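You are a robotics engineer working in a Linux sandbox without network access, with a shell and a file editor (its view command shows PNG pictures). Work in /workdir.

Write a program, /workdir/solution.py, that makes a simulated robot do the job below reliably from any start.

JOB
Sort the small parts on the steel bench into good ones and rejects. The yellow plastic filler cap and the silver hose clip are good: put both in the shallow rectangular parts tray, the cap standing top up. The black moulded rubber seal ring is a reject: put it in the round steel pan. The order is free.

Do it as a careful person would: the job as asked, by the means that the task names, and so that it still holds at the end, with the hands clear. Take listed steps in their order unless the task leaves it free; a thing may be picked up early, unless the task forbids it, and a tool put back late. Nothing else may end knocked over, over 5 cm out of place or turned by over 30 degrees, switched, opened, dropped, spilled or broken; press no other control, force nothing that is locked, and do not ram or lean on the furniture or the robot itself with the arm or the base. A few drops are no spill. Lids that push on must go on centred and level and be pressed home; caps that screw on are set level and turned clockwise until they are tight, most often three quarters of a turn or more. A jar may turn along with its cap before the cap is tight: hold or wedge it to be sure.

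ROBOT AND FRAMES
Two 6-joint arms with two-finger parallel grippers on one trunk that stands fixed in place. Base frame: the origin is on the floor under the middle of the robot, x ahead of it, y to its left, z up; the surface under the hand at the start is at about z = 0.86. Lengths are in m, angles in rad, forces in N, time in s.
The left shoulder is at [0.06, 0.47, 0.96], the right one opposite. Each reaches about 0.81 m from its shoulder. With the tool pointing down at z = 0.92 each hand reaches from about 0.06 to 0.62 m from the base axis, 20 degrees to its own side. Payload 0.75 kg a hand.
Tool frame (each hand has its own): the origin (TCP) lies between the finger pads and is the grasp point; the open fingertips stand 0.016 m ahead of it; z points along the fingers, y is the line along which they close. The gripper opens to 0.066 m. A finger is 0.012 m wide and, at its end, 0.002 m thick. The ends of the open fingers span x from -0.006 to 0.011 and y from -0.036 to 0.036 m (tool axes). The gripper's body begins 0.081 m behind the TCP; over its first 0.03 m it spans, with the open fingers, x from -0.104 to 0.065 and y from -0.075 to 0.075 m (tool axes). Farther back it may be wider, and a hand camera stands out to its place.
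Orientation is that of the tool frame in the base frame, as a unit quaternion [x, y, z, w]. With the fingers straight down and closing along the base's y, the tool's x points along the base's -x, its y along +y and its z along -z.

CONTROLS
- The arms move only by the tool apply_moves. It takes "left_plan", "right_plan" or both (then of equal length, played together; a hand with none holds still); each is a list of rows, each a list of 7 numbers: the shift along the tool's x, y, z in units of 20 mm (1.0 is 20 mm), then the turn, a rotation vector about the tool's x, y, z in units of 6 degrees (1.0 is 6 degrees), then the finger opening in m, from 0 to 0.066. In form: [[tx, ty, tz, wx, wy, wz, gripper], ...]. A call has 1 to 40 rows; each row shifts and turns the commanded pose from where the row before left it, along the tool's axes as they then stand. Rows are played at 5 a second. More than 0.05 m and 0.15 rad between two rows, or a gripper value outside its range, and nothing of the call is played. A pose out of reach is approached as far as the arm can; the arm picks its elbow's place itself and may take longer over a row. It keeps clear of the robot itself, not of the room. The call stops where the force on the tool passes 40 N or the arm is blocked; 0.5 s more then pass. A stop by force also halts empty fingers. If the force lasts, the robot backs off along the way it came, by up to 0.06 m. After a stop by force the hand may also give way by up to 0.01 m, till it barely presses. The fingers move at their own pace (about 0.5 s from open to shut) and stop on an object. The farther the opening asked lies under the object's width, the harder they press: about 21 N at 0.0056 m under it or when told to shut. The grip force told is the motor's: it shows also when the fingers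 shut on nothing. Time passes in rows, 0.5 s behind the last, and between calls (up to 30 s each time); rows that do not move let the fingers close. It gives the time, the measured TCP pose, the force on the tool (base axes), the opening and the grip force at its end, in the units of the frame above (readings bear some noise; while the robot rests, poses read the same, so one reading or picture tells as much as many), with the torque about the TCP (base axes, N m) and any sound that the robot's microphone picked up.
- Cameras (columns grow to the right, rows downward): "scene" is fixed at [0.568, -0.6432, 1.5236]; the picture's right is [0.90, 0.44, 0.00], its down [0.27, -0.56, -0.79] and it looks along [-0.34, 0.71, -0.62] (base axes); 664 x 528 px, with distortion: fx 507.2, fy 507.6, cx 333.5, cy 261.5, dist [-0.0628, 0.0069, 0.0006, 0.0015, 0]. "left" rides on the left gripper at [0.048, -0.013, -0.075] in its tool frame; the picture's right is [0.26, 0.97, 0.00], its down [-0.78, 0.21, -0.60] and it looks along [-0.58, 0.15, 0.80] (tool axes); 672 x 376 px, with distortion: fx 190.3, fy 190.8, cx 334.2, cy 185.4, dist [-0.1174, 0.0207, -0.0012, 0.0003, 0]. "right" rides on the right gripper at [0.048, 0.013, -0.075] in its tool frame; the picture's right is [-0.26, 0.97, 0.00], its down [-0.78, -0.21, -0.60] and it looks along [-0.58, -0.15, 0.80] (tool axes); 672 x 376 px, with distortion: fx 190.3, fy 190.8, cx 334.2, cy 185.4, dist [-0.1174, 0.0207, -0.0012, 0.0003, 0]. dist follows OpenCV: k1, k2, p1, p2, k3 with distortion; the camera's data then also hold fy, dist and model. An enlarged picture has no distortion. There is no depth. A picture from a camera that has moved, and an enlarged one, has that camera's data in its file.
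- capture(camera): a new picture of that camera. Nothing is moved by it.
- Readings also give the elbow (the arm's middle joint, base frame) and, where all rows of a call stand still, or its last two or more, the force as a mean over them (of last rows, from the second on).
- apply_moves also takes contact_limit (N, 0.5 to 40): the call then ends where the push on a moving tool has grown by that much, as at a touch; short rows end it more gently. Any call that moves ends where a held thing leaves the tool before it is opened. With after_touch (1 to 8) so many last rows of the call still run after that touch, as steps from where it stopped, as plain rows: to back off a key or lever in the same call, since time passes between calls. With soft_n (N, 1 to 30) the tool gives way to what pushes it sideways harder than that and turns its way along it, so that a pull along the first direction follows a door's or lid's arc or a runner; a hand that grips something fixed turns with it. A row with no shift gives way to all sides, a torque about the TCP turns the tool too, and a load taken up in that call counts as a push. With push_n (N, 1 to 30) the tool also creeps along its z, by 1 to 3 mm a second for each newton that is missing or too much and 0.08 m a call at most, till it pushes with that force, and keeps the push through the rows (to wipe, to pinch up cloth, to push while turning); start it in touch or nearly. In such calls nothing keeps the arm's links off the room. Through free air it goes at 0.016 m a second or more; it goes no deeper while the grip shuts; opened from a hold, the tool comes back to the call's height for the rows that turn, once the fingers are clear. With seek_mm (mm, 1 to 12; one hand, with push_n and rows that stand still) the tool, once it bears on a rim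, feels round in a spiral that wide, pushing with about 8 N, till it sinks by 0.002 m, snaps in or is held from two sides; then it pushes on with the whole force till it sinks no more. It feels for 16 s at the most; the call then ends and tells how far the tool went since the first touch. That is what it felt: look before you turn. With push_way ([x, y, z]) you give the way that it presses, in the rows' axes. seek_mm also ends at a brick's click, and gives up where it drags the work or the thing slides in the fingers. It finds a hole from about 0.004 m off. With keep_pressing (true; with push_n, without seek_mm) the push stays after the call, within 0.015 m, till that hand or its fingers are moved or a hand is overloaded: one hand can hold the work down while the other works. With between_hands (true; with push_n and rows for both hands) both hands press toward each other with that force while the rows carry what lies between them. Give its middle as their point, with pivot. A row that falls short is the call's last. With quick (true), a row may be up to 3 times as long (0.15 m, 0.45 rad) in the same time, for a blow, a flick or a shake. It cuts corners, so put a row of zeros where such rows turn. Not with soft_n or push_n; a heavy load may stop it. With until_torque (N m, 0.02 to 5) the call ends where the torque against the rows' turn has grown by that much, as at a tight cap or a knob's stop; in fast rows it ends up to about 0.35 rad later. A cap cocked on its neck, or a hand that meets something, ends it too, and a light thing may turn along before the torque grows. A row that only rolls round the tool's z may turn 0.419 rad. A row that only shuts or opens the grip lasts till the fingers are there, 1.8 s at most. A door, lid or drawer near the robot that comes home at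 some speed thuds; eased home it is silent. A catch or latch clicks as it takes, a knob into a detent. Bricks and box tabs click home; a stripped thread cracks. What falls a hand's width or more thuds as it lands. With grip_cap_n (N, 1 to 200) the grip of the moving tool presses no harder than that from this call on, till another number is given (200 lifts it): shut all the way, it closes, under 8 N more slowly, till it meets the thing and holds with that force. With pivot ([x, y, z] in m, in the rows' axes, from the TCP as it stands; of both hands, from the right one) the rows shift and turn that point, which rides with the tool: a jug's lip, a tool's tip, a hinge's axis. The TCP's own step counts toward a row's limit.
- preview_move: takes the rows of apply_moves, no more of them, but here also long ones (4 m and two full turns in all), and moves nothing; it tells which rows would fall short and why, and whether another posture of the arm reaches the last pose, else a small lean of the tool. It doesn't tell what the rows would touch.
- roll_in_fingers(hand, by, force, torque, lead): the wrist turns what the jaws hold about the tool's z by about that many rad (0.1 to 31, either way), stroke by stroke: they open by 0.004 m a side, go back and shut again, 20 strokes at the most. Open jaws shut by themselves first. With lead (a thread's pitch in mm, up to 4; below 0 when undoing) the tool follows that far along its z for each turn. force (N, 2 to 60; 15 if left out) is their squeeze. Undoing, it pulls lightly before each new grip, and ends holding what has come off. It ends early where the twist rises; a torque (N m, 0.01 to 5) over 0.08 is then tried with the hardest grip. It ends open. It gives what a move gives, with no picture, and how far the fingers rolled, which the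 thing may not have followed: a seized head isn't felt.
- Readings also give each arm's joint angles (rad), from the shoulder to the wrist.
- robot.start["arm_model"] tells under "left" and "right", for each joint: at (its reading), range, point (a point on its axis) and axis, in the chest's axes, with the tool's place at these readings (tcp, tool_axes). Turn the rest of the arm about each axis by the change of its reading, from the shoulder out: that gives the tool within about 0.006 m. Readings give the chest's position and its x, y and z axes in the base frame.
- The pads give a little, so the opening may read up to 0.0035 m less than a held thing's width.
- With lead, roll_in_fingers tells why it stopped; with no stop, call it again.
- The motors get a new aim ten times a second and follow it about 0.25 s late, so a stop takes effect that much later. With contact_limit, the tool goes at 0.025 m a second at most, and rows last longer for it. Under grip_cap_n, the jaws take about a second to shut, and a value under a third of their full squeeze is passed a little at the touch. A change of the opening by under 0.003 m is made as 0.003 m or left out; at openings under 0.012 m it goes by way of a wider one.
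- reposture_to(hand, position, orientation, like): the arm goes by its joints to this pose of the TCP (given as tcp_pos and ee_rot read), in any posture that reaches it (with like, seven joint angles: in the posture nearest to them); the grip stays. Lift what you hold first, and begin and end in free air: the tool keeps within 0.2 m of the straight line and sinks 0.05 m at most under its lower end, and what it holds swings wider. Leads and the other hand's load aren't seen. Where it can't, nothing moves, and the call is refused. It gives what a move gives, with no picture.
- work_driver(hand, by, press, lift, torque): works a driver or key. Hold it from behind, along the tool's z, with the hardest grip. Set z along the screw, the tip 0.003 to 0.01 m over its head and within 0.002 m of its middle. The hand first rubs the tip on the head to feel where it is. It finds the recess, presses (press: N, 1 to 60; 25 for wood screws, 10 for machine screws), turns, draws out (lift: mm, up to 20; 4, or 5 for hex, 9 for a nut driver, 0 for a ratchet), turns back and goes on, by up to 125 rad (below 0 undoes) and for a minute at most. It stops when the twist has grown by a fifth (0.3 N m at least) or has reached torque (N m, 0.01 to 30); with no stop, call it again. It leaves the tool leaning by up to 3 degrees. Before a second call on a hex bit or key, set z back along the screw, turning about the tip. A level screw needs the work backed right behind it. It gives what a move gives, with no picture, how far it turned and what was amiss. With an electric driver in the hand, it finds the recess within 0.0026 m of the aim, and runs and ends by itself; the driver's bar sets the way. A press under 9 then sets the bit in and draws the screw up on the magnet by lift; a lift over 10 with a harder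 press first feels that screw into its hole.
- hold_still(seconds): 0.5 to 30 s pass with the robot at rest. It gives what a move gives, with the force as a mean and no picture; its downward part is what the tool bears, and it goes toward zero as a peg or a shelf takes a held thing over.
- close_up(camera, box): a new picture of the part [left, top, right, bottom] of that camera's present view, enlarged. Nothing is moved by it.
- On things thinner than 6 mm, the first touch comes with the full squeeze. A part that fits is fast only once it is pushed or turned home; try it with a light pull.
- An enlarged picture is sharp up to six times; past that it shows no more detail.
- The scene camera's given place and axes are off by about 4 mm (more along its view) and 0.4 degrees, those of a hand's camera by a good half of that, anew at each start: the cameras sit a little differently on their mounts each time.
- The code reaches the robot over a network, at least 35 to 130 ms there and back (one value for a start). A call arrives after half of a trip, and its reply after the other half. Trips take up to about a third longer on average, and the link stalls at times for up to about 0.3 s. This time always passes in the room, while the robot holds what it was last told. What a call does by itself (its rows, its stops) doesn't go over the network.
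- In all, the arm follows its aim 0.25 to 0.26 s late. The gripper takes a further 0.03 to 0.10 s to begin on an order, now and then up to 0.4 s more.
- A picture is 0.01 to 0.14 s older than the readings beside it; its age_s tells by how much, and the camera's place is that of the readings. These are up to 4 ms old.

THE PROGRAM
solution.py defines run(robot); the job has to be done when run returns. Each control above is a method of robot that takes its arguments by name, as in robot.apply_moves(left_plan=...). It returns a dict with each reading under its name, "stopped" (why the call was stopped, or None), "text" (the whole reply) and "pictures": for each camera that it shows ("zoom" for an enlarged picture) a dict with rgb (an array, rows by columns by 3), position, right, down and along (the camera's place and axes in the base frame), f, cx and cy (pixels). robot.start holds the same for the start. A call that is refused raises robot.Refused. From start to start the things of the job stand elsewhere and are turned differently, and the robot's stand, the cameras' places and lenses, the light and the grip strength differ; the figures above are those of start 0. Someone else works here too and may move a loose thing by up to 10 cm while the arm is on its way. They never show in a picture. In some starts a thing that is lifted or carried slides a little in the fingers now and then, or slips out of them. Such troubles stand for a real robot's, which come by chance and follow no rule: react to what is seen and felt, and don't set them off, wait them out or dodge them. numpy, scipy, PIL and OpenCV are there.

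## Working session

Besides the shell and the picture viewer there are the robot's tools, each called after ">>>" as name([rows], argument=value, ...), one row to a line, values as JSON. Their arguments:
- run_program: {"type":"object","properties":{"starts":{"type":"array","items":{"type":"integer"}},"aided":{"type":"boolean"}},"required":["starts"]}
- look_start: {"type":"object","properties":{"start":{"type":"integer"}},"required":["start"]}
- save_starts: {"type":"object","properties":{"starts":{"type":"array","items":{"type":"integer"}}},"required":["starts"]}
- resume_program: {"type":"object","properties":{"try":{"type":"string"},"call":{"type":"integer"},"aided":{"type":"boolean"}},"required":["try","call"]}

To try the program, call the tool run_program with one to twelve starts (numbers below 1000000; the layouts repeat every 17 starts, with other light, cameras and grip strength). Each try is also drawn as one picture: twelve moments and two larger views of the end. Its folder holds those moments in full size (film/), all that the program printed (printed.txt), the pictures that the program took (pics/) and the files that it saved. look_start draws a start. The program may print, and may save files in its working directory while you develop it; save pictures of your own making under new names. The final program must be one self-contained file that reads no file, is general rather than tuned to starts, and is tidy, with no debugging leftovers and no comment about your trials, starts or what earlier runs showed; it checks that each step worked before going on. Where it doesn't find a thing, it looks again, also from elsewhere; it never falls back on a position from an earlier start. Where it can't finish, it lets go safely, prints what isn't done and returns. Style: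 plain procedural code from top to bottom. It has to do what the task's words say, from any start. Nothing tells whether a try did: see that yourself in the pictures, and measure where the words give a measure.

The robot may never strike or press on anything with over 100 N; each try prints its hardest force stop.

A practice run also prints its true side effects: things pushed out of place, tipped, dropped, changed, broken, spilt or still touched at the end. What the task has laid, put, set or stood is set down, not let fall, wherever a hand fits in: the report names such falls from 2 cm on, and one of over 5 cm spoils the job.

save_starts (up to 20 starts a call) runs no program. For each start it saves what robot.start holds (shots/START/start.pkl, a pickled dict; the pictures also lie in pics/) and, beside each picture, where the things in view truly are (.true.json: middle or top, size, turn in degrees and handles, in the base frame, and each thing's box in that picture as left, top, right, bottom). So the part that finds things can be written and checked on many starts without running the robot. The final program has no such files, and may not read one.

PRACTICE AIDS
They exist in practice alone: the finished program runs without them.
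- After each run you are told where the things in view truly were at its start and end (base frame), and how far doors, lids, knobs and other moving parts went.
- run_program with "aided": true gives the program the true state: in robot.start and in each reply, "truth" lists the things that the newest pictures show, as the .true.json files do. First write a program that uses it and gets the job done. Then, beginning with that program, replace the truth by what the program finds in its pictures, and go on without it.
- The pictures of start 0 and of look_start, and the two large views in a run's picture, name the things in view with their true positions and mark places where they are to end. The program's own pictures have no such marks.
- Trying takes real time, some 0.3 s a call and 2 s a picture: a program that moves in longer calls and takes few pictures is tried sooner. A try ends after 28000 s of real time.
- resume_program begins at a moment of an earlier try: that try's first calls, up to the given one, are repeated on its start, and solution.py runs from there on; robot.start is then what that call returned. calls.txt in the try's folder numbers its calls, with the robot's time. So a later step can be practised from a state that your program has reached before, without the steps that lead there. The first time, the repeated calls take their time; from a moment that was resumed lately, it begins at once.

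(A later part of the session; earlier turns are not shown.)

```bash
cd /workdir/dev; cat p5_job.py; cat mk.sh clean.sh x_slip.py; ls; ls ..
```

```text
# ---------------------------------------------------------------- the job

def search_by_hand(robot, now, name, things, last):
    """Looks for a thing from three sides at one place after another, the nearest to its last place first."""
    places = [np.array([x, y, BENCH]) for x in (0.25, 0.38, 0.51) for y in np.arange(-0.39, 0.53, 0.13)]
    if name in GOAL and "tray" in things:
        places += [things["tray"][:3] + along * heading(things["tray"][3]) for along in (-0.06, 0.06)]
    places.sort(key=lambda place: np.linalg.norm(place - last))
    places[:0] = [last] + [things["pan"][:3]] * (name == "seal" and "pan" in things)
    hand, best, best_proof = None, None, SEARCH_PROOF if name in GOAL else LEAST_PROOF[name]
    for count, place in enumerate(places):
        nearer = "left" if place[1] > 0 else "right"
        if hand not in (None, nearer):
            park(robot, now, hand)
        hand = nearer
        pictures = []
        for back, aside in ((0.0, 0.04), (0.05, 0.0), (0.0, -0.04)):
            move(robot, now, hand, aimed_at(hand, place, back, aside), FULL_GAP, 0.02, 0.035)
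            pictures.append(enlarge(robot, hand, capture(robot, hand), name, place, 0.1))
        thing, proof = examine(pictures, name, place, 0.075)
        if proof > best_proof and not on_other_part(name, thing, things):
            best, best_proof = np.array([*thing[:2], thing[2] if perched(thing) else BENCH, *thing[3:]]), proof
        if best is not None and best_proof > 0.7 - 0.03 * count:
            break
    park(robot, now, hand)
    return best


def survey(robot, now, earlier, set_down, failed, lost):
    """Where the things are now. What the scene camera leaves in doubt is looked at with a hand's camera."""
    for hand in SHOULDER:
        park(robot, now, hand)
    overview = capture(robot, "scene")
    things, sure = {}, set()
    for name in EDGES:
        windows = [BENCH_FRONT if name in GOAL else WHOLE_BENCH]
        if name in GOAL and "tray" in things:
            inside = things["tray"][:3] + [0, 0, FLOOR_THICKNESS], (0.12, 0.12)
            windows.insert(0 if name in set_down and GOAL[name] == "tray" else 1, inside)
        match = next(filter(None, (find(robot, overview, name, *window, things) for window in windows)), None)
        if match and (match["proof"] > SURE_PROOF or name not in set_down):
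            things[name] = read_off(name, [match])
            clear = match["proof"] > SURE_PROOF and not things[name][4]
            if name not in GOAL or clear and (name in set_down or setbacks(name, failed) % 3 != 2):
                sure.add(name)
        elif name in set_down or name in earlier and name not in GOAL:
            things[name] = earlier[name]
            if name not in GOAL or set_down[name] and lies_in(things, name, GOAL[name]):
                sure.add(name)
    for name in ("pan", "tray", *GOAL):
        if name not in sure and name not in lost and setbacks(name, failed) < TRIES_A_PART:
            last = things.get(name, earlier.get(name, BENCH_FRONT[0]))
            thing = search_by_hand(robot, now, name, things, np.array([*last[:2], BENCH]))
            trace("found", name=name, thing=thing)
            if thing is None:
                lost.add(name)
            else:
                things[name] = scene_place(robot, overview, name, thing)
    for name in GOAL:
        if lies_in(things, name, "tray") or lies_in(things, name, "pan"):
            things[name][2] = BENCH + FLOOR_THICKNESS
    return things


def holds(now, job):
    least, most = HELD_GAP[job["name"]]
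    return least < gap_of(now, job["hand"]) < most


def pick_up(robot, now, job, things, bias):
    """Homes in on the part with the hand's camera and grips it; false if it isn't there or isn't held."""
    name, hand, gap, tilt = job["name"], job["hand"], job["gap"], job["tilt"]
    expected = shifted(things, bias[hand])[name]
    if not move(robot, now, hand, drawn_back(stance_for(job, expected, job["yaw"]), VIEW_HEIGHT), gap, 0.012, 0.03):
        return False
    part = look(robot, hand, name, expected, 0.035)
    if part is None:
        bias[hand] = np.zeros(3)
        return False
    bias[hand] = part[:3] - things[name][:3]
    stance = stance_for(job, part, job["yaw"])
    if np.linalg.norm(part[:2] - expected[:2]) > 0.022 or np.linalg.norm(within_reach(hand, stance) - stance) > 0.003:
        return False
    hover = (drawn_back if tilt else raised)(stance, HEIGHT[name] + 0.012 + lift(name, tilt) / 2)
    if not move(robot, now, hand, hover, gap, 0.007, 0.02):
        return False
    part = look(robot, hand, name, part, 0.012)
    if part is None:
        return False
    bias[hand] = part[:3] - things[name][:3]
    above = lower(robot, now, hand, stance_for(job, part, job["yaw"]), gap, not (tilt or perched(things[name])))
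    trace("touch", above=above)
    if above > WALL_HEIGHT[name] - 0.002:
        return False
    set_gap(robot, now, hand, 0.0)
    trace("grip", gap=gap_of(now, hand))
    return holds(now, job)


def carry(robot, now, job, stance, things):
    """Lifts the part and brings it over the stance; false if it didn't get there."""
    hand, start = job["hand"], stance_of(now, job["hand"])
    start[2] = stance[2]
    above = raised(stance, carry_height(job, start, stance, things))
    rise(robot, now, hand, above[2], 0.0)
    return holds(now, job) and move(robot, now, hand, above, 0.0, 0.009, 0.02) and holds(now, job)


def carry_to_goal(robot, now, job, things, bias):
    seen = shifted(things, bias[job["hand"]])
    place = best_place(job, seen)
    return place if place and carry(robot, now, job, place[1], seen) else None


def bring_over(robot, now, job, things, bias):
    """Carries the part over its goal and follows that if it has been moved; gives the spot and stance, or None."""
    hand, goal = job["hand"], job["goal"]
    place = carry_to_goal(robot, now, job, things, bias)
    moved = new_place(robot, goal, things[goal]) if place and goal != "bench" else None
    if moved is not None:
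        load = {name: things[name] for name in GOAL if lies_in(things, name, goal)}
        things.update(shifted(load, [*(moved - things[goal])[:2], 0]), **{goal: moved})
        place = carry_to_goal(robot, now, job, things, bias)
    pan = look(robot, hand, goal, shifted(things, bias[hand])[goal], 0.04) if place and goal == "pan" else None
    if pan is not None:
        bias[hand] = pan[:3] - things[goal][:3]
        place = carry_to_goal(robot, now, job, things, bias)
    return place


def let_go(robot, now, hand):
    gap = min(gap_of(now, hand) + 0.014, FULL_GAP)
    set_gap(robot, now, hand, gap)
    rise(robot, now, hand, BENCH + 0.016 + VIEW_HEIGHT, gap)


def put_down(robot, now, job, things, bias):
    """Sets the held part down in its goal and gives the spot; where that fails, it goes back where it lay."""
    hand = job["hand"]
    origin = stance_of(now, hand)
    place = bring_over(robot, now, job, things, bias)
    if place:
        above = lower(robot, now, hand, place[1], 0.0)
        trace("set", above=above, gap=gap_of(now, hand))
        if above < (0.03 if job["goal"] == "bench" else 0.016) and holds(now, job):
            let_go(robot, now, hand)
            move(robot, now, hand, drawn_back(place[1], VIEW_HEIGHT), FULL_GAP, 0.015)
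            return place[0]
    trace("failed", held=holds(now, job))
    if not holds(now, job):
        things[job["name"]][:2] = (origin[:2] + stance_of(now, hand)[:2]) / 2
    elif carry(robot, now, job, origin, shifted(things, bias[hand])):
        lower(robot, now, hand, origin, 0.0)
    let_go(robot, now, hand)
    return None


def sort_parts(robot, now, todo):
    """Moves one part after another and keeps the list of those that are still to be done up to date."""
    bias = {hand: np.zeros(3) for hand in SHOULDER}
    things, set_down, failed, lost, bench = {}, {}, [], set(), None
    for remaining in range(ROUNDS, -1, -1):
        things = survey(robot, now, things, set_down, failed, lost)
        trace("survey", things=things)
        todo[:] = [name for name in GOAL if name not in set_down or not lies_in(things, name, GOAL[name]) or things[name][4]]
        if bench is None and things:
            bench = bench_spots(things)
        job = next_job(todo, things, bench, bias, failed) if remaining else None
        if job is None:
            return
        trace("job", job=job)
        name, hand = job["name"], job["hand"]
        set_down.pop(name, None)
        if pick_up(robot, now, job, things, bias):
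            spot = put_down(robot, now, job, things, bias)
        else:
            trace("nopick")
            let_go(robot, now, hand)
            spot = None
        if spot is None:
            failed.append(job)
            continue
        expected = np.array([*spot, 0.0, 0.0])
        part = look(robot, hand, name, expected, 0.025) if job["goal"] != "bench" else None
        things[name] = (expected if part is None else part) - [*bias[hand], 0, 0]
        set_down[name] = part is not None


def run(robot):
    now, todo = dict(robot.start), list(GOAL)
    try:
        sort_parts(robot, now, todo)
    except robot.Refused as refusal:
        print(f"Stopping, as the robot refused a call: {refusal}")
        for hand in SHOULDER:
            stance = stance_of(now, hand)
            if 0.003 < gap_of(now, hand) < 0.052:
                lower(robot, now, hand, raised(stance, BENCH + 0.016 - stance[2]), 0.0)
            let_go(robot, now, hand)
    for name in todo:
        print(f"Not done: the {name} is not set down in the {GOAL[name]}.")
    if not todo:
        print("Done: the cap and the clip are in the tray, the seal is in the pan.")
cd /workdir/dev
cat p1_head.py p2_see.py p3_plan.py p4_move.py p5_job.py > core.py
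(cat core.py truthlib.py; echo 'def trace(*a,**k):pass') > M.py
cat core.py truthlib.py devtail.py $1 > ../solution.py
cd /workdir/dev
cat p1_head.py p2_see.py p3_plan.py p4_move.py p5_job.py | grep -v '^ *trace(' > ../solution.py
python -m py_compile ../solution.py && rm -rf ../__pycache__; grep -c 'trace' ../solution.py; wc -l ../solution.py

class _Slippy:
    def __init__(s,r):
        s.r=r;s.start=r.start;s.Refused=r.Refused;s.n=0;s.at=None;s.t=0;s.gap={};s.held=False
        s.rng=np.random.default_rng(int(r.start['pictures']['scene']['rgb'].sum())%100000+int(_tm.time())%1000)
    def __getattr__(s,a):return getattr(s.r,a)
    def apply_moves(s,**k):
        key,rows=next(iter(k.items()));h=key[:-5]
        if rows[0][6]>0:s.held=False;s.at=None
        if s.at is not None and s.t+0.2*len(rows)+0.5>s.at and any(rows[0][:6]):
            i=int(np.clip((s.at-s.t)/0.2,0,len(rows)-1));g=min(s.gap[h]+0.008,0.066)
            new=[r[:6]+[0.0 if j<i else g] for j,r in enumerate(rows[:i+2])]
            o=s.r.apply_moves(**{key:new});trace('slip',at=str(o[h+'_tcp_pos']))
            o=s.r.apply_moves(**{key:[[0,0,0,0,0,0,0.0]]*3});o['stopped']='practice';s.at=None;s.n+=1
        else:
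            o=s.r.apply_moves(**k)
            if rows[0][6]==0 and not any(rows[0][:6]) and not s.held:
                s.held=True
                if s.n<2 and s.rng.uniform()<0.7:s.at=o['t']+s.rng.uniform(2.5,8.0)
        s.t=o['t'];s.gap[h]=o[h+'_finger_gap'];return o
def _run(robot,_main=_run):_main(_Slippy(robot))
M.py
Mold.py
aided_tail.py
clean.sh
core.py
devtail.py
dump.py
ends.py
ex.py
exam.pkl
head.py
mk.sh
old1
ov.py
p1_head.py
p2_see.py
p3_plan.py
p4_move.py
p5_job.py
part_move.py
part_plan.py
part_see.py
rep.py
safe1.py
sh.py
t_bar.py
t_c.py
t_clip.py
t_cmp.py
t_coarse.py
t_ex.py
t_flip.py
t_geo.py
t_goal.py
t_goal2.py
t_hand.py
t_lie.py
t_opt.py
t_plan.py
t_plan2.py
t_plan3.py
t_plan4.py
t_plan_tail.py
t_show.py
t_stats.py
t_yel.py
t_zoom.py
truthlib.py
x_drop.py
x_lean.py
x_odd.py
x_slip.py
boxerr.py
dev
fit0.py
lib0.py
mont.py
pics
runs
shots
show_truth.py
solution.py
start0
v1.py
v2.py
v3.py
v4.py
```

```bash
cd /workdir/dev; cat devtail.py rep.py t_show.py t_opt.py t_yel.py; ls ../runs | tail -30
```

```text
import pickle as _pk,time as _tm
_T0=_tm.time()
_LOG=[];_TR=[];_S={'T':{},'raw':[],'t':0,'now':{}}
def trace(tag,**k):
    T={a:b.copy() for a,b in _S['T'].items()}
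    _LOG.append(dict(tag=tag,T=T,raw=_S['raw'],t=_S['t'],now=dict(_S['now']),**{a:(dict((c,d.copy() if hasattr(d,'copy') else d) for c,d in b.items()) if isinstance(b,dict) else b) for a,b in k.items()}))
    r=lambda v:np.round(np.asarray(v)*1000).astype(int).tolist()
    if tag in('cand','look'):
        m=k['match'];n=k['name'];s=f"{k['camera']} {n} p={m['proof']:.2f} at {r(m['thing'][:3])} d={r(m['thing'][:3]-k['guess'][:3])} tilt {np.degrees(np.arccos(min(1,m['axes'][2,2]))):.0f}"
        if n in T:s+=f" true-err {r(m['thing'][:3]-T[n][:3])}"
    elif tag=='survey':s=' '.join(f"{n}{r(t[:2])}"+(f"e{r(t[:2]-T[n][:2])}" if n in T else '')+(f"y{np.degrees(wrap(t[3]-T[n][3])):.0f}" if n=='clip' and n in T else '') for n,t in k['things'].items())
    elif tag=='job':j=k['job'];s=f"{j['name']}->{j['goal']} {j['hand']} lean {np.degrees(j['lean']):.0f}{'%+.0f'%np.degrees(j['swing']) if j['tilt'] else ''} yaw {np.degrees(j['yaw']):.0f} shift {j['shift']} cost {j['cost']:.1f} total {j['total']:.1f}"
    elif tag=='examine':i=int(np.argmax(k['proofs']));s=k['name']+' '+' '.join('%.2f'%p for p in k['proofs'])+' | '+' '.join(f"{m['proof']:.2f}{r(m['thing'][:3])}y{np.degrees(m['thing'][3]):.0f}t{np.degrees(m['thing'][4]):.0f}" for m in k['options'][i])
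    elif tag=='found':t=k['thing'];s=k['name']+' '+('None' if t is None else f"{r(t[:2])}y{np.degrees(t[3]):.0f}t{np.degrees(t[4]):.0f}")+' true '+str([(x['centre'],x['tilt']) for x in _S['raw'] if NAMES.get(x['name'])==k['name'] and 'tilt' in x])
    elif tag=='shot':s=k['name']+' '+k['camera']
    else:s=' '.join(f"{a}={round(b*1000,1) if isinstance(b,float) else b}" for a,b in k.items())
    _TR.append(f"@{_S['t']} {tag.upper()} {s}")
class _Spy:
    def __init__(s,r):s.r=r;s.start=r.start;s.Refused=r.Refused;from_truth(r.start.get('truth',[]),_S['T'])
    def __getattr__(s,a):
        def f(**k):
            if _tm.time()-_T0>1500:raise RuntimeError('practice wall clock guard')
            o=getattr(s.r,a)(**k)
            if 't' in o:_S['t']=o['t']
            if a in('capture','close_up'):
                if 'truth' in o:from_truth(o['truth'],_S['T']);_S['raw']=o['truth']
                if a=='capture' and k['camera']=='scene':_LOG.append(dict(tag='capture',camera=k['camera'],pic=o['pictures'][k['camera']],T={x:y.copy() for x,y in _S['T'].items()},raw=_S['raw'],t=_S['t'],now=dict(_S['now'])))
            elif a=='apply_moves':
                _S['now']={x:y for x,y in o.items() if x.endswith(('tcp_pos','ee_rot','gap'))}
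                h='left' if 'left_plan' in k else 'right'
                _TR.append(f"    {o['t']} {h} n={len(k[h+'_plan'])} {o[h+'_tcp_pos']} gap {o[h+'_finger_gap']} F {o[h+'_wrist_force']} {'STOP '+str(o['stopped']) if o['stopped'] else ''} {'SHORT' if 'out of reach' in o['text'] else ''}")
            return o
        return f
_run=run
def run(robot):
    try:_run(_Spy(robot))
    finally:
        _pk.dump(_LOG,open('log.pkl','wb'));open('trace.txt','w').write('\n'.join(_TR)+'\n')
import sys,re,glob
for d in sorted(glob.glob(f'/workdir/runs/{sys.argv[1]}*/trace.txt')):
    o=[];tg=None
    for l in open(d):
        w=l.split()
        if l.startswith('@'):
            if w[1]=='JOB':o.append(f"\n    {w[0]} {w[2]} {w[3][0]}{w[5]} c{w[-1]}")
            elif w[1]=='LOOK':o.append(f"{w[2][0] if w[2]=='scene' else ''}{w[4][3:]}"+('(%s)'%l.split('d=[')[1].split(']')[0].replace(' ','') if max(abs(int(x)) for x in l.split('d=[')[1].split(']')[0].split(','))>14 else ''))
            elif w[1] in('TOUCH','GRIP','SET','FAILED','NOPICK'):o.append(w[1][0]+''.join(x.split('=')[1][:5]+',' for x in w[2:])[:-1]);tg=float(w[0][1:]) if w[1]=='GRIP' else tg
            elif w[1]=='SURVEY':
                miss=[n for n in('pan','tray','cap','clip','seal') if n+'[' not in l]
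                bad=[m for m in re.findall(r'(\w+)\[[^]]*\]e\[(-?\d+), (-?\d+)\]',l) if max(abs(int(m[1])),abs(int(m[2])))>22]
                if miss or bad:o.append(f"SURVEY{miss}{bad}")
            elif w[1]=='EXAMINE':o.append('ex%.2f'%max(map(float,l.split('|')[0].split()[3:])))
            elif w[1] in('FOUND','DROPPED'):o.append('\n  '+' '.join(w).replace(', ',','))
            elif w[1]=='CAND':
                if w[2]!='scene' and (not o or o[-1]!='hs'):o.append('hs')
            else:o.append(' '.join(w[1:]))
        elif 'STOP' in l:o.append(f"[{'LOST' if 'left the tool' in l else 'STOP'} t{w[0]} +{float(w[0])-(tg or 0):.0f}s z{w[5][:5]}]")
        elif 'SHORT' in l:o.append('short')
    print(d.split('/')[3],' '.join(o))
from M import *
import pickle,sys
from PIL import Image,ImageDraw
ims=[]
for a in sys.argv[1:]:
  run,t0,t1=a.split(':')
  for e in pickle.load(open(f'../runs/{run}/log.pkl','rb')):
    if float(t0)<=e['t']<=float(t1) and e['tag'] in('look','examine'):
      for m in ([e['match']] if 'match' in e else e['options'][int(np.argmax(e['proofs']))]):
        p=m['picture'];im=Image.fromarray(p['rgb']);d=ImageDraw.Draw(im)
        for pts,_ in outline(p,e['name'],m['middle'],m['axes']):
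            for u,v in project(p,pts):d.ellipse((u-1.5,v-1.5,u+1.5,v+1.5),fill='red')
        im.thumbnail((330,330));ImageDraw.Draw(im).text((3,3),f"{run[-3:]} {e['t']} {e.get('camera','ex')} {e['name']} {m['proof']:.2f}",fill='cyan');ims.append(im)
ims=ims[:16];o=Image.new('RGB',(1320,260*((len(ims)+3)//4)))
for i,im in enumerate(ims):o.paste(im,(i%4*330,i//4*260))
o.save('/tmp/a.png')
from M import *
import pickle,sys
for a in sys.argv[1:]:
    run,t=a.split(':')
    for e in pickle.load(open(f'../runs/{run}/log.pkl','rb')):
        if e['tag']=='examine' and 0<=float(t)-e['t']<25:
            print(run,e['t'],e['name'],[(x['centre'],x['tilt']) for x in e['raw'] if NAMES.get(x['name'])==e['name'] and 'tilt' in x])
            for i in np.argsort(e['proofs'])[::-1][:6]:
                ms=e['options'][i];ax=np.array([m['axes'][:,2] for m in ms]);mid=np.array([m['middle'] for m in ms])
                print('  ',i,'%.2f'%e['proofs'][i],'spread %.0f'%np.degrees(np.arccos(np.clip(np.abs(ax@ax.T),0,1)).max()),' '.join(f"{m['proof']:.2f} z{(m['middle'][2]-.86)*1000:.0f} y{np.degrees(np.arctan2(m['axes'][1,2],m['axes'][0,2])):.0f} t{np.degrees(np.arccos(m['axes'][2,2])):.0f} |" for m in ms))
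from M import *
import pickle,glob
R={}
for f in sorted(glob.glob('../runs/01[267]*/log.pkl')):
    for e in pickle.load(open(f,'rb')):
        if e.get('name')!='cap':continue
        ms=[e['match']] if 'match' in e else e['options'][int(np.argmax(e['proofs']))] if e['tag']=='examine' else []
        for m in ms:
            if m['proof']<0.45 or 'cap' not in e['T']:continue
            ok=np.linalg.norm(m['thing'][:2]-e['T']['cap'][:2])<0.035
            disc=np.linspace(0.1,0.8,6)[:,None,None]*RADIUS['cap']*circle(12)
            y=np.nanmedian(sample(m['picture'],shade(m['picture'],'cap',1),m['middle']+disc@m['axes'].T))
            R.setdefault((ok,e.get('camera')=='scene'),[]).append(y)
for k,v in R.items():print('true cap' if k[0] else 'other','scene' if k[1] else 'hand',len(v),np.round(np.nanpercentile(v,[0,2,10,50,90,100]),2))
015_start1011
015_start412
015_start413
015_start414
015_start415
015_start416
015_start417
015_start418
015_start419
015_start420
016_start500
016_start501
016_start502
016_start503
016_start504
016_start505
016_start506
016_start507
016_start508
016_start509
017_start510
017_start511
017_start512
017_start513
017_start514
017_start515
017_start516
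017_start517
017_start518
017_start519
```

```bash
cd /workdir/dev; ls ../runs | grep -v '^01[5-7]' | tr '\n' ' '; echo; grep -v CAND ../runs/015_start412/trace.txt | cut -c1-150 | head -130
```

```text
002_start0 003_start0 004_start11 005_start4 006_start102 006_start103 006_start104 006_start105 006_start107 006_start108 006_start109 006_start110 006_start111 007_start200 007_start201 007_start208 007_start211 008_start202 008_start203 008_start204 008_start205 008_start206 008_start207 008_start209 008_start210 008_start212 008_start213 008_start214 008_start215 009_start206 010_start14 010_start16 010_start9 011_start300 011_start301 011_start302 011_start303 012_start304 012_start305 012_start306 012_start307 013_start400 013_start401 013_start402 013_start403 013_start404 013_start405 013_start406 013_start407 013_start408 013_start409 013_start410 013_start411 014_start1001 014_start1002 014_start1003 014_start1004 014_start1005 014_start1006 014_start1007 014_start1008 014_start1009 014_start1010 014_start1011 014_start1012 
    3.0 left n=12 [0.2575, 0.5298, 1.116] gap 0.0659 F [-6.7, -3.2, -9.6]  
    6.2 right n=13 [0.2549, -0.5297, 1.1177] gap 0.0659 F [-8.4, 2.5, -9.4]  
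@6.2 SURVEY pan[443, 286]e[-7, 7] tray[616, -27]e[-4, 3] sponge[612, -201]e[-8, -1] cap[422, -27]e[-8, 3] seal[393, 76]e[-8, 5] clip[445, -157]e[-7, 3
@6.2 JOB seal->pan left lean 0 yaw -50 shift -0.03 cost 0.0 total 0.9
    16.4 left n=17 [0.4185, 0.0976, 0.9565] gap 0.033 F [-14.2, 16.1, -5.1]  
@16.4 LOOK left seal p=0.66 at [400, 70, 860] d=[7, -6, 0] tilt 0 true-err [-1, -1, 0]
    18.0 left n=3 [0.4293, 0.0823, 0.903] gap 0.033 F [2.8, -2.4, 5.5]  
    18.9 left n=1 [0.4248, 0.0866, 0.8873] gap 0.033 F [10.4, -9.5, 2.3]  
    19.7 left n=1 [0.4236, 0.0878, 0.8867] gap 0.033 F [5.0, -4.9, -5.6]  
    20.5 left n=1 [0.4236, 0.0864, 0.8968] gap 0.033 F [8.1, -8.1, -3.6]  
@20.5 LOOK left seal p=0.62 at [401, 70, 860] d=[1, 0, 0] tilt 0 true-err [0, -1, 0]
    21.9 left n=2 [0.4264, 0.0836, 0.8976] gap 0.033 F [3.1, -3.0, 0.6]  
    22.7 left n=1 [0.4259, 0.085, 0.8978] gap 0.033 F [-11.7, 10.7, -3.7]  
    23.5 left n=1 [0.4267, 0.0844, 0.8976] gap 0.033 F [1.9, -2.5, 2.6]  
    24.3 left n=1 [0.4267, 0.0859, 0.8975] gap 0.033 F [-10.3, 9.3, 0.1]  
    25.1 left n=1 [0.4263, 0.0858, 0.8971] gap 0.033 F [2.3, -3.5, 5.1]  
    26.0 left n=1 [0.4261, 0.0867, 0.8925] gap 0.033 F [-4.5, 5.3, 2.1]  
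    27.0 left n=2 [0.4269, 0.0863, 0.8859] gap 0.033 F [2.4, -2.4, 6.3]  
    27.9 left n=1 [0.4277, 0.0872, 0.88] gap 0.033 F [3.4, -2.2, 5.7]  
    28.6 left n=1 [0.4265, 0.0883, 0.8757] gap 0.033 F [-12.0, 14.8, -0.4]  
    29.5 left n=1 [0.4266, 0.0882, 0.8756] gap 0.0326 F [1.6, 0.7, 10.7]  
    30.3 left n=1 [0.4268, 0.088, 0.8756] gap 0.0326 F [5.8, -4.2, 15.7]  
    31.1 left n=1 [0.4266, 0.088, 0.8756] gap 0.0326 F [-5.5, 7.9, 6.5]  
@31.1 TOUCH above=-0.8
    32.5 left n=3 [0.4239, 0.0853, 0.8756] gap 0.0086 F [-10.2, 11.1, 2.2]  
@32.5 GRIP gap=8.6
    33.9 left n=4 [0.4219, 0.0863, 0.8949] gap 0.0083 F [-2.3, 3.2, -6.4]  
    34.9 left n=2 [0.4248, 0.0857, 0.9134] gap 0.0083 F [0.8, 0.7, -8.5]  
    36.1 left n=3 [0.4232, 0.0858, 0.9685] gap 0.0083 F [-0.6, 0.4, -7.5]  
    38.9 left n=11 [0.468, 0.2814, 0.974] gap 0.0083 F [16.4, -7.7, 1.9]  
@38.9 LOOK scene pan p=0.69 at [442, 285, 860] d=[-1, -1, 0] tilt 0 true-err [-8, 6, 0]
@38.9 LOOK scene pan p=0.71 at [442, 285, 860] d=[-2, -1, 0] tilt 0 true-err [-8, 6, 0]
@38.9 LOOK left pan p=0.49 at [451, 277, 852] d=[0, -4, -9] tilt 4 true-err [1, -2, -8]
    40.4 left n=1 [0.4683, 0.2854, 0.964] gap 0.0083 F [15.0, -5.1, 1.9]  
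    41.4 left n=2 [0.4671, 0.284, 0.9565] gap 0.0083 F [7.5, -3.0, 3.6]  
    42.4 left n=2 [0.4683, 0.2827, 0.9475] gap 0.0083 F [2.4, -0.2, 5.6]  
    43.4 left n=2 [0.4678, 0.2833, 0.9314] gap 0.0083 F [2.8, -0.4, 5.5]  
    44.4 left n=2 [0.4677, 0.2825, 0.9169] gap 0.0083 F [2.4, -0.6, 5.1]  
    45.4 left n=2 [0.4669, 0.2826, 0.9019] gap 0.0083 F [2.6, -0.7, 4.9]  
    46.5 left n=2 [0.4679, 0.2824, 0.887] gap 0.0083 F [2.3, -0.6, 5.5]  
    47.5 left n=2 [0.4685, 0.2822, 0.8804] gap 0.0083 F [5.8, -0.7, 9.3]  
    48.3 left n=1 [0.4687, 0.2822, 0.8801] gap 0.0083 F [7.3, -2.0, 17.9]  
    49.1 left n=1 [0.4687, 0.2822, 0.8801] gap 0.0083 F [3.2, -0.6, 20.7]  
    49.9 left n=1 [0.4686, 0.2822, 0.8802] gap 0.0083 F [-2.6, 2.3, 8.4]  
@49.9 SET above=9.4 gap=8.3
    51.3 left n=3 [0.4694, 0.2839, 0.8804] gap 0.0221 F [-0.9, 2.8, 9.4]  
    52.7 left n=4 [0.4633, 0.2847, 0.8966] gap 0.0224 F [0.2, 0.4, -7.8]  
    53.9 left n=3 [0.4675, 0.2825, 0.9209] gap 0.0224 F [1.9, -1.3, -6.8]  
    54.9 left n=2 [0.4695, 0.2836, 0.9594] gap 0.0224 F [-0.9, -0.9, -7.4]  
    55.7 left n=1 [0.4697, 0.2832, 0.9605] gap 0.0659 F [13.3, -5.5, 0.6]  
@55.7 LOOK left seal p=0.91 at [450, 253, 865] d=[-1, -5, 10] tilt 1 true-err [0, -3, 1]
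    57.2 left n=2 [0.47, 0.2839, 0.9705] gap 0.0659 F [0.9, 0.1, -8.2]  
    60.0 left n=11 [0.2589, 0.5318, 1.1191] gap 0.0659 F [1.1, -0.5, -7.2]  
@60.0 SURVEY pan[439, 283]e[-8, 8] tray[616, -27]e[-4, 3] sponge[612, -201]e[-8, -1] cap[422, -27]e[-8, 3] seal[443, 262]e[-7, 6] clip[445, -157]e[-7,
@60.0 JOB cap->tray right lean 30 yaw 51 shift 0.0 cost 1.1 total 4.9
    69.6 right n=17 [0.3898, -0.0724, 0.957] gap 0.0659 F [-10.3, -13.5, -1.3]  
@69.6 LOOK right cap p=0.93 at [429, -39, 849] d=[7, -12, -11] tilt 2 true-err [-1, -9, -11]
    71.4 right n=4 [0.4263, -0.0367, 0.9063] gap 0.0659 F [-13.1, -14.0, 0.3]  
@71.4 LOOK right cap p=0.90 at [429, -36, 852] d=[0, 3, 2] tilt 2 true-err [-1, -6, -8]
    72.9 right n=2 [0.4312, -0.0333, 0.8968] gap 0.0659 F [0.5, 1.2, 4.9]  
    73.9 right n=2 [0.4305, -0.0355, 0.8833] gap 0.0659 F [3.5, 2.9, 5.7]  
    74.7 right n=1 [0.4297, -0.0369, 0.8753] gap 0.0659 F [-0.1, 0.2, 3.9]  
    75.5 right n=1 [0.4291, -0.0374, 0.8736] gap 0.0659 F [4.0, 3.8, 8.1]  
    76.3 right n=1 [0.4293, -0.0373, 0.8736] gap 0.0659 F [1.7, 1.6, 12.2]  
    77.1 right n=1 [0.4294, -0.0372, 0.8735] gap 0.0659 F [1.9, 1.2, 16.3]  
    77.9 right n=1 [0.4293, -0.0373, 0.8735] gap 0.0659 F [-1.1, -3.6, 9.0]  
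@77.9 TOUCH above=3.6
    79.3 right n=3 [0.431, -0.0391, 0.8732] gap 0.0467 F [-2.9, -6.2, 5.5]  
@79.3 GRIP gap=46.7
    80.8 right n=4 [0.4225, -0.0427, 0.881] gap 0.0467 F [-1.1, -1.8, -10.0]  
    82.0 right n=3 [0.4279, -0.0379, 0.9129] gap 0.0467 F [-1.6, -0.2, -7.8]  
    82.8 right n=1 [0.4315, -0.0378, 0.9278] gap 0.0467 F [-1.2, -1.9, -9.9]  
    85.6 right n=11 [0.6009, -0.1045, 0.9549] gap 0.0467 F [-24.9, -20.6, -5.5]  
    86.6 right n=2 [0.6017, -0.1102, 0.9305] gap 0.0467 F [1.8, 1.0, 5.4]  
@86.6 LOOK scene tray p=0.75 at [616, -29, 860] d=[0, -2, 0] tilt 0 true-err [-4, 1, 0]
@86.6 LOOK scene tray p=0.75 at [616, -29, 860] d=[0, -2, 0] tilt 0 true-err [-4, 1, 0]
    88.4 right n=2 [0.6024, -0.1079, 0.9164] gap 0.0467 F [5.6, 4.2, 6.2]  
    89.4 right n=2 [0.6015, -0.1057, 0.9011] gap 0.0467 F [4.9, 2.5, 5.8]  
    90.4 right n=2 [0.6006, -0.1058, 0.8858] gap 0.0467 F [6.5, 5.1, 5.5]  
    91.2 right n=1 [0.6015, -0.1047, 0.8817] gap 0.0467 F [13.9, 13.0, 8.9]  
    92.0 right n=1 [0.602, -0.1046, 0.8815] gap 0.0467 F [18.3, 17.7, 13.8]  
    92.8 right n=1 [0.6021, -0.1047, 0.8815] gap 0.0467 F [4.5, 5.4, 10.7]  
    93.6 right n=1 [0.602, -0.1049, 0.8815] gap 0.0467 F [18.6, 17.0, 14.0]  
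    94.4 right n=1 [0.6018, -0.1051, 0.8819] gap 0.0467 F [-18.6, -17.0, 6.0]  
    95.2 right n=1 [0.6018, -0.1051, 0.8819] gap 0.0467 F [-18.4, -15.8, 8.0]  
    96.0 right n=1 [0.6018, -0.1051, 0.8818] gap 0.0467 F [-19.0, -15.2, 9.2]  
    96.8 right n=1 [0.6016, -0.1052, 0.8817] gap 0.0467 F [11.0, 11.2, 17.7]  
    98.0 right n=3 [0.598, -0.1076, 0.8818] gap 0.0467 F [-20.9, -18.8, 2.4]  
@98.0 SET above=8.8 gap=46.7
    99.5 right n=3 [0.5972, -0.1067, 0.882] gap 0.0605 F [-13.1, -11.5, 4.5]  
    100.9 right n=4 [0.5931, -0.1094, 0.8933] gap 0.0608 F [-13.7, -11.5, -6.6]  
    102.0 right n=3 [0.5956, -0.1086, 0.9007] gap 0.0608 F [14.0, 11.1, 4.9] STOP stopped in row 3 (right hand): the force on the tool passed its limi
    103.0 right n=2 [0.5949, -0.108, 0.9015] gap 0.0608 F [-8.0, -7.1, -7.1]  
    104.0 right n=2 [0.5963, -0.1052, 0.913] gap 0.0608 F [-2.4, -0.6, -9.5]  
    105.0 right n=2 [0.5896, -0.1142, 0.9627] gap 0.0608 F [-2.2, -2.5, -9.0]  
    106.0 right n=2 [0.5534, -0.1011, 0.9641] gap 0.0656 F [24.5, 23.5, 4.3]  
@106.0 LOOK right cap p=0.83 at [599, -115, 860] d=[-4, -9, 5] tilt 1 true-err [2, -7, -3]
    107.3 right n=1 [0.552, -0.1022, 0.9738] gap 0.0656 F [-4.5, -6.0, -8.5]  
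    111.1 right n=16 [0.257, -0.5333, 1.1143] gap 0.0656 F [1.0, -0.4, -8.7]  
@111.1 SURVEY pan[439, 283]e[-8, 8] tray[612, -33]e[-4, 3] sponge[612, -201]e[-8, -1] cap[591, -105]e[-6, 3] seal[443, 262]e[-7, 6] clip[445, -157]e[-
@111.1 JOB clip->tray right lean 40 yaw 28 shift 0.0 cost 2.0 total 5.1
    119.4 right n=13 [0.3854, -0.2115, 0.9585] gap 0.0557 F [-8.6, -9.6, -0.7]  
@119.4 LOOK right clip p=0.89 at [456, -168, 850] d=[3, -2, -1] tilt 3 true-err [3, -8, -10]
    121.7 right n=6 [0.4499, -0.1668, 0.8937] gap 0.0557 F [-11.0, -9.3, 2.9]  
@121.7 LOOK right clip p=0.88 at [457, -164, 852] d=[1, 4, 1] tilt 3 true-err [4, -4, -8]
    123.2 right n=2 [0.453, -0.165, 0.8807] gap 0.0557 F [-9.6, -7.5, 4.0]  
    124.0 right n=1 [0.4558, -0.1642, 0.8785] gap 0.0557 F [-2.5, -2.3, 5.6]  
    124.8 right n=1 [0.4558, -0.1642, 0.8766] gap 0.0557 F [-0.4, 1.9, 4.6]  
    125.8 right n=1 [0.4554, -0.1644, 0.8761] gap 0.0557 F [2.2, 5.6, 5.6]  
    126.6 right n=1 [0.4555, -0.1645, 0.8762] gap 0.0557 F [5.9, 7.8, 7.3]  
    127.4 right n=1 [0.4556, -0.1646, 0.8765] gap 0.0557 F [10.6, 10.4, 7.9]  
    128.2 right n=1 [0.4555, -0.1651, 0.8766] gap 0.0554 F [15.0, 12.0, 7.8]  
    129.0 right n=1 [0.4554, -0.1654, 0.8769] gap 0.0557 F [15.0, 8.4, 9.0]  
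    129.8 right n=1 [0.4539, -0.1656, 0.8766] gap 0.0557 F [14.3, 10.7, 8.0]  
    130.6 right n=1 [0.4543, -0.1658, 0.8769] gap 0.0557 F [16.0, 11.8, 12.0]  
    131.4 right n=1 [0.4534, -0.1658, 0.8765] gap 0.056 F [12.7, 8.1, 10.9]  
    132.2 right n=1 [0.4537, -0.1659, 0.8768] gap 0.0557 F [13.6, 7.7, 15.8]  
    133.4 right n=3 [0.4461, -0.1694, 0.8765] gap 0.0554 F [7.0, 1.9, 2.3]  
@133.4 TOUCH above=7.0
    134.8 right n=3 [0.4457, -0.1737, 0.8756] gap 0.0326 F [4.6, -0.3, 7.8]  
@134.8 GRIP gap=32.6
    136.3 right n=4 [0.4364, -0.1775, 0.8891] gap 0.0326 F [-0.4, -1.6, -10.0]  
    137.5 right n=3 [0.4451, -0.1723, 0.9149] gap 0.0326 F [-0.2, 1.4, -7.5]  
    138.3 right n=1 [0.4467, -0.1752, 0.9276] gap 0.0326 F [-0.6, -1.9, -9.0]  
    141.1 right n=11 [0.6313, -0.0586, 0.9524] gap 0.0326 F [-29.6, -17.2, -4.2]  
    142.1 right n=2 [0.6311, -0.0634, 0.9329] gap 0.0326 F [6.4, 5.5, 7.2]  
@142.1 LOOK scene tray p=0.80 at [613, -33, 860] d=[1, 0, 0] tilt 0 true-err [-3, 3, 0]
@142.1 LOOK scene tray p=0.74 at [613, -32, 860] d=[1, 0, 0] tilt 0 true-err [-3, 4, 0]
    143.9 right n=2 [0.6304, -0.0647, 0.9175] gap 0.0326 F [6.6, 3.8, 6.0]  
    144.9 right n=2 [0.6297, -0.0636, 0.8997] gap 0.0326 F [-10.2, -5.5, 3.1]  
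```

```bash
cd /workdir/dev; sed -i 's/y=np.nanmedian(sample(m\[.picture.\],shade(m\[.picture.\],.cap.,1),m\[.middle.\]+disc@m\[.axes.\].T))/y=np.nanpercentile(sample(m["picture"],shade(m["picture"],"cap",1),m["middle"]+disc@m["axes"].T),float(sys.argv[1]))/; s/import pickle,glob/import pickle,glob,sys/' t_yel.py; sh mk.sh; python t_yel.py 50; python t_yel.py 65; grep -l 'left the tool' ../runs/*/trace.txt
```

```text
true cap scene 175 [0.84 1.01 1.1  1.19 1.28 1.36]
true cap hand 224 [0.78 0.91 1.   1.17 1.28 1.32]
other hand 23 [0.34 0.34 0.35 0.36 0.38 1.32]
other scene 2 [0.35 0.35 0.35 0.35 0.35 0.35]
true cap scene 175 [0.96 1.06 1.14 1.24 1.31 1.37]
true cap hand 224 [0.97 1.02 1.09 1.23 1.3  1.33]
other hand 23 [0.36 0.36 0.36 0.38 0.4  1.33]
other scene 2 [0.36 0.36 0.36 0.37 0.37 0.37]
../runs/007_start200/trace.txt
../runs/007_start211/trace.txt
../runs/008_start204/trace.txt
../runs/012_start305/trace.txt
../runs/013_start406/trace.txt
../runs/016_start500/trace.txt
../runs/016_start503/trace.txt
../runs/016_start504/trace.txt
../runs/016_start506/trace.txt
../runs/017_start518/trace.txt
```

```bash
cd /workdir; python dev/rep.py 017_start518 | sed -E 's/(ex-?0\.[0-9]+ ){6,}/ex.. /g; s/RIB [^]]*\][^]]*\]//g' | cut -c1-260; grep -E '^@' runs/017_start518/trace.txt | grep -v CAND | cut -c1-220 | sed -n 1,70p; cat runs/017_start518/printed.txt | tail -20
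```

```text
017_start518 
    @6.2 seal->pan l5 c1.1 .83 .74 T-0.3 G12.3 SLIP at=[0.4388, 0.1586, 0.9794] FFalse ex0.91 
  @76.0 FOUND seal [413,103]y-0t0 true [([0.423,0.112,0.865],0)] s.74 
    @76.0 seal->pan l0 c1.0 .89 .59 T10.1 N ex0.90 
  @134.2 FOUND seal [413,103]y-0t0 true [([0.423,0.112,0.865],0)] s.74 
    @134.2 seal->pan l0 c1.1 .80 .73 T3.8 G10.5 SLIP at=[0.4385, 0.211, 0.9729] FFalse ex0.90 
  @199.0 FOUND seal [449,196]y-0t0 true [([0.457,0.207,0.869],0)] s.67 
    @199.0 clip->tray r25 c2.4 .92 .91 T3.4 G32.9 [LOST t216.4 +2s z0.897] FFalse ex0.89 
  @263.3 FOUND seal [450,196]y0t0 true [([0.457,0.207,0.869],0)] s.69 
    @263.3 clip->tray r25 c2.7 .90 .87 T2.5 G35.0 s.76 s.66 S2.8,34.7 .87 ex0.89 
  @342.0 FOUND seal [449,196]y-0t0 true [([0.457,0.207,0.869],0)] s.70 
    @342.0 cap->tray r35 c3.4 .92 .95 T2.0 G46.9 [LOST t364.0 +6s z0.959] FFalse [STOP t371.2 +14s z0.970] ex0.89 
  @412.2 FOUND seal [450,196]y0t0 true [([0.457,0.207,0.869],0)] s.70 
    @412.2 cap->tray r40 c25.1 .24 N ex0.63 
  @454.7 FOUND cap [572,-68]y-33t25 true [([0.572,-0.064,0.876],0)] s.65 ex0.89 
  @485.4 FOUND seal [449,196]y0t0 true [([0.457,0.207,0.869],0)] s.69 
    @485.4 cap->bench l50+0 c79.5 .33(19,-2,-10) N ex0.91 
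  @532.2 FOUND seal [449,196]y-0t0 true [([0.457,0.207,0.869],0)] s.67 
    @532.2 seal->pan l0 c1.1 .88 .75 T-0.6 G9.1 s.68 s.68 .52 S4.2,9.1 .86 
    @575.3 cap->tray r40 c31.0 .27 N 
    @593.6 cap->tray r40 c32.1 .24 N ex0.64 
  @637.4 FOUND cap [574,-66]y-19t20 true [([0.572,-0.064,0.876],0)] s.64 
    @637.4 cap->bench r55+0 c97.8 .65(34,-7,-9) N 
    @647.7 cap->tray r45 c32.5 .39(-37,20,-1) N 
    @666.0 cap->tray r40 c32.0 .28 N
@6.2 SURVEY pan[451, 233]e[2, 2] tray[625, -83]e[5, -3] sponge[629, -257]e[9, -7] cap[433, -84]e[3, -4] seal[400, 22]e[3, -1] clip[354, -125]e[3, -5]y-1
@6.2 JOB seal->pan left lean 5 yaw -13 shift -0.03 cost 0.2 total 1.1
@17.0 LOOK left seal p=0.83 at [389, 17, 865] d=[-10, -5, 5] tilt 4 true-err [-8, -6, 5]
@18.9 LOOK left seal p=0.74 at [392, 20, 864] d=[3, 3, -1] tilt 4 true-err [-5, -3, 4]
@25.9 TOUCH above=-0.3
@27.3 GRIP gap=12.3
@32.7 SLIP at=[0.4388, 0.1586, 0.9794]
@35.5 FAILED held=False
@56.1 EXAMINE seal 0.90 0.91 0.71 0.58 0.41 0.39 0.40 0.31 0.21 0.26 0.62 0.50 0.23 0.20 | 0.89[412, 103, 856]y-0t0 0.91[412, 103, 863]y-0t0 0.92[414, 103, 869]y-0t0
@76.0 FOUND seal [413, 103]y-0t0 true [([0.423, 0.112, 0.865], 0)]
@76.0 LOOK scene seal p=0.74 at [425, 111, 860] d=[12, 8, 0] tilt 0 true-err [2, -1, 0]
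@76.0 SURVEY pan[451, 232]e[2, 1] tray[625, -83]e[5, -3] sponge[629, -257]e[9, -7] cap[433, -84]e[3, -4] seal[425, 111]e[2, -1] clip[354, -125]e[3, -5]y-1
@76.0 JOB seal->pan left lean 0 yaw -45 shift 0.03 cost 0.0 total 1.0
@81.3 LOOK left seal p=0.89 at [412, 106, 860] d=[-5, -4, -4] tilt 5 true-err [-11, -6, 0]
@83.2 LOOK left seal p=0.59 at [417, 112, 853] d=[5, 6, -7] tilt 2 true-err [-6, 0, -7]
@87.4 TOUCH above=10.1
@87.4 NOPICK 
@113.3 EXAMINE seal 0.90 0.90 0.71 0.69 0.42 0.34 0.35 0.33 0.20 0.25 0.63 0.54 0.26 0.19 | 0.90[412, 103, 856]y-0t0 0.89[412, 103, 864]y-0t0 0.91[414, 103, 870]y-0t0
@134.2 FOUND seal [413, 103]y-0t0 true [([0.423, 0.112, 0.865], 0)]
@134.2 LOOK scene seal p=0.74 at [425, 111, 860] d=[13, 8, 0] tilt 0 true-err [2, -1, 0]
@134.2 SURVEY pan[452, 232]e[3, 1] tray[625, -83]e[5, -3] sponge[629, -257]e[9, -7] cap[433, -84]e[3, -4] seal[425, 111]e[2, -1] clip[354, -125]e[3, -5]y-1
@134.2 JOB seal->pan left lean 0 yaw -75 shift 0.03 cost 0.1 total 1.1
@139.6 LOOK left seal p=0.80 at [412, 107, 861] d=[-5, -4, 7] tilt 4 true-err [-11, -5, 1]
@141.3 LOOK left seal p=0.73 at [415, 111, 860] d=[3, 4, -1] tilt 4 true-err [-8, -1, 0]
@146.8 TOUCH above=3.8
@148.2 GRIP gap=10.5
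@154.5 SLIP at=[0.4385, 0.211, 0.9729]
@155.9 FAILED held=False
@177.4 EXAMINE seal 0.90 0.90 0.73 0.58 0.45 0.40 0.38 0.33 0.33 0.24 0.74 0.49 0.22 0.31 | 0.89[447, 196, 859]y-0t0 0.89[449, 196, 867]y-0t0 0.92[452, 196, 872]y-0t0
@199.0 FOUND seal [449, 196]y-0t0 true [([0.457, 0.207, 0.869], 0)]
@199.0 LOOK scene seal p=0.67 at [459, 207, 860] d=[10, 11, 0] tilt 0 true-err [2, 0, -4]
@199.0 SURVEY pan[451, 232]e[2, 1] tray[625, -83]e[5, -3] sponge[629, -257]e[9, -7] cap[433, -84]e[3, -4] seal[459, 207]e[2, 0] clip[354, -125]e[3, -5]y-1
@199.0 JOB clip->tray right lean 25 yaw 70 shift 0.0 cost 0.8 total 2.4
@204.4 LOOK right clip p=0.92 at [350, -123, 857] d=[-3, 2, -3] tilt 2 true-err [0, -3, -3]
@206.5 LOOK right clip p=0.91 at [349, -121, 858] d=[-1, 2, 1] tilt 2 true-err [-2, -1, -2]
@213.0 TOUCH above=3.4
@214.3 GRIP gap=32.9
@219.3 FAILED held=False
@243.2 EXAMINE seal 0.89 0.89 0.72 0.56 0.44 0.44 0.30 0.38 0.31 0.25 0.64 0.41 0.18 0.33 | 0.84[448, 197, 859]y-0t0 0.91[448, 196, 866]y-0t0 0.92[452, 196, 873]y0t0
@263.3 FOUND seal [450, 196]y0t0 true [([0.457, 0.207, 0.869], 0)]
@263.3 LOOK scene seal p=0.69 at [459, 207, 860] d=[9, 11, 0] tilt 0 true-err [2, 0, -4]
@263.3 SURVEY pan[452, 232]e[3, 1] tray[625, -83]e[5, -3] sponge[629, -257]e[9, -7] cap[433, -84]e[3, -4] seal[459, 207]e[2, 0] clip[350, -131]e[3, -4]y-0
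@263.3 JOB clip->tray right lean 25 yaw 40 shift 0.0 cost 1.1 total 2.7
@268.1 LOOK right clip p=0.90 at [345, -125, 860] d=[0, 2, 3] tilt 2 true-err [-2, 1, 0]
@270.0 LOOK right clip p=0.87 at [344, -125, 859] d=[-1, 0, -1] tilt 2 true-err [-3, 1, -1]
@276.4 TOUCH above=2.5
@277.8 GRIP gap=35.0
@285.2 LOOK scene tray p=0.76 at [625, -80, 860] d=[0, 3, 0] tilt 0 true-err [5, 0, 0]
@285.2 LOOK scene tray p=0.66 at [625, -73, 860] d=[0, 11, 0] tilt 0 true-err [5, 7, 0]
@294.2 SET above=2.8 gap=34.7
@300.9 LOOK right clip p=0.87 at [608, -142, 866] d=[-2, -5, 3] tilt 2 true-err [-3, 2, 3]
@323.2 EXAMINE seal 0.88 0.89 0.72 0.51 0.44 0.37 0.31 0.38 0.33 0.20 0.72 0.47 0.20 0.33 | 0.84[447, 196, 859]y-0t0 0.91[448, 196, 867]y-0t0 0.91[452, 196, 873]y-0t0
@342.0 FOUND seal [449, 196]y-0t0 true [([0.457, 0.207, 0.869], 0)]
@342.0 LOOK scene seal p=0.70 at [459, 207, 860] d=[10, 11, 0] tilt 0 true-err [2, 0, -4]
@342.0 SURVEY pan[451, 232]e[2, 1] tray[625, -82]e[6, 1] sponge[629, -257]e[9, -7] cap[433, -84]e[3, -4] seal[459, 207]e[2, 0] clip[614, -148]e[2, -4]y0
@342.0 JOB cap->tray right lean 35 yaw 47 shift 0.0 cost 1.5 total 3.4
@347.0 LOOK right cap p=0.92 at [427, -78, 860] d=[0, 0, 1] tilt 1 true-err [-3, 2, 0]
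@348.8 LOOK right cap p=0.95 at [427, -78, 860] d=[0, -1, 0] tilt 1 true-err [-3, 2, 0]
@356.2 TOUCH above=2.0
@357.6 GRIP gap=46.9
@365.2 FAILED held=False
@391.7 EXAMINE seal 0.89 0.88 0.68 0.56 0.42 0.43 0.35 0.39 0.33 0.23 0.65 0.39 0.25 0.32 | 0.82[448, 196, 859]y-0t0 0.91[448, 196, 867]y-0t0 0.95[452, 196, 872]y0t0
@412.2 FOUND seal [450, 196]y0t0 true [([0.457, 0.207, 0.869], 0)]
@412.2 LOOK scene seal p=0.70 at [459, 207, 860] d=[10, 11, 0] tilt 0 true-err [2, 0, -4]
@412.2 SURVEY pan[451, 232]e[2, 1] tray[625, -86]e[6, -3] sponge[623, -257]e[3, -7] cap[576, -68]e[4, -4] seal[459, 207]e[2, 0] clip[614, -148]e[2, -4]y0
@412.2 JOB cap->tray right lean 40 yaw 19 shift 0.0 cost 23.1 total 25.1
@417.4 LOOK right cap p=0.24 at [571, -57, 864] d=[2, 6, 1] tilt 1 true-err [-1, 7, 1]
@417.4 NOPICK 
@441.1 EXAMINE cap 0.55 0.55 0.63 0.53 0.46 0.33 0.55 0.32 0.46 0.48 0.33 0.17 0.13 0.17 | 0.68[573, -70, 854]y-33t27 0.73[569, -70, 865]y-33t25 0.70[576, -62, 859]y-20t21
@454.7 FOUND cap [572, -68]y-33t25 true [([0.572, -0.064, 0.876], 0)]
Not done: the cap is not set down in the tray.
```

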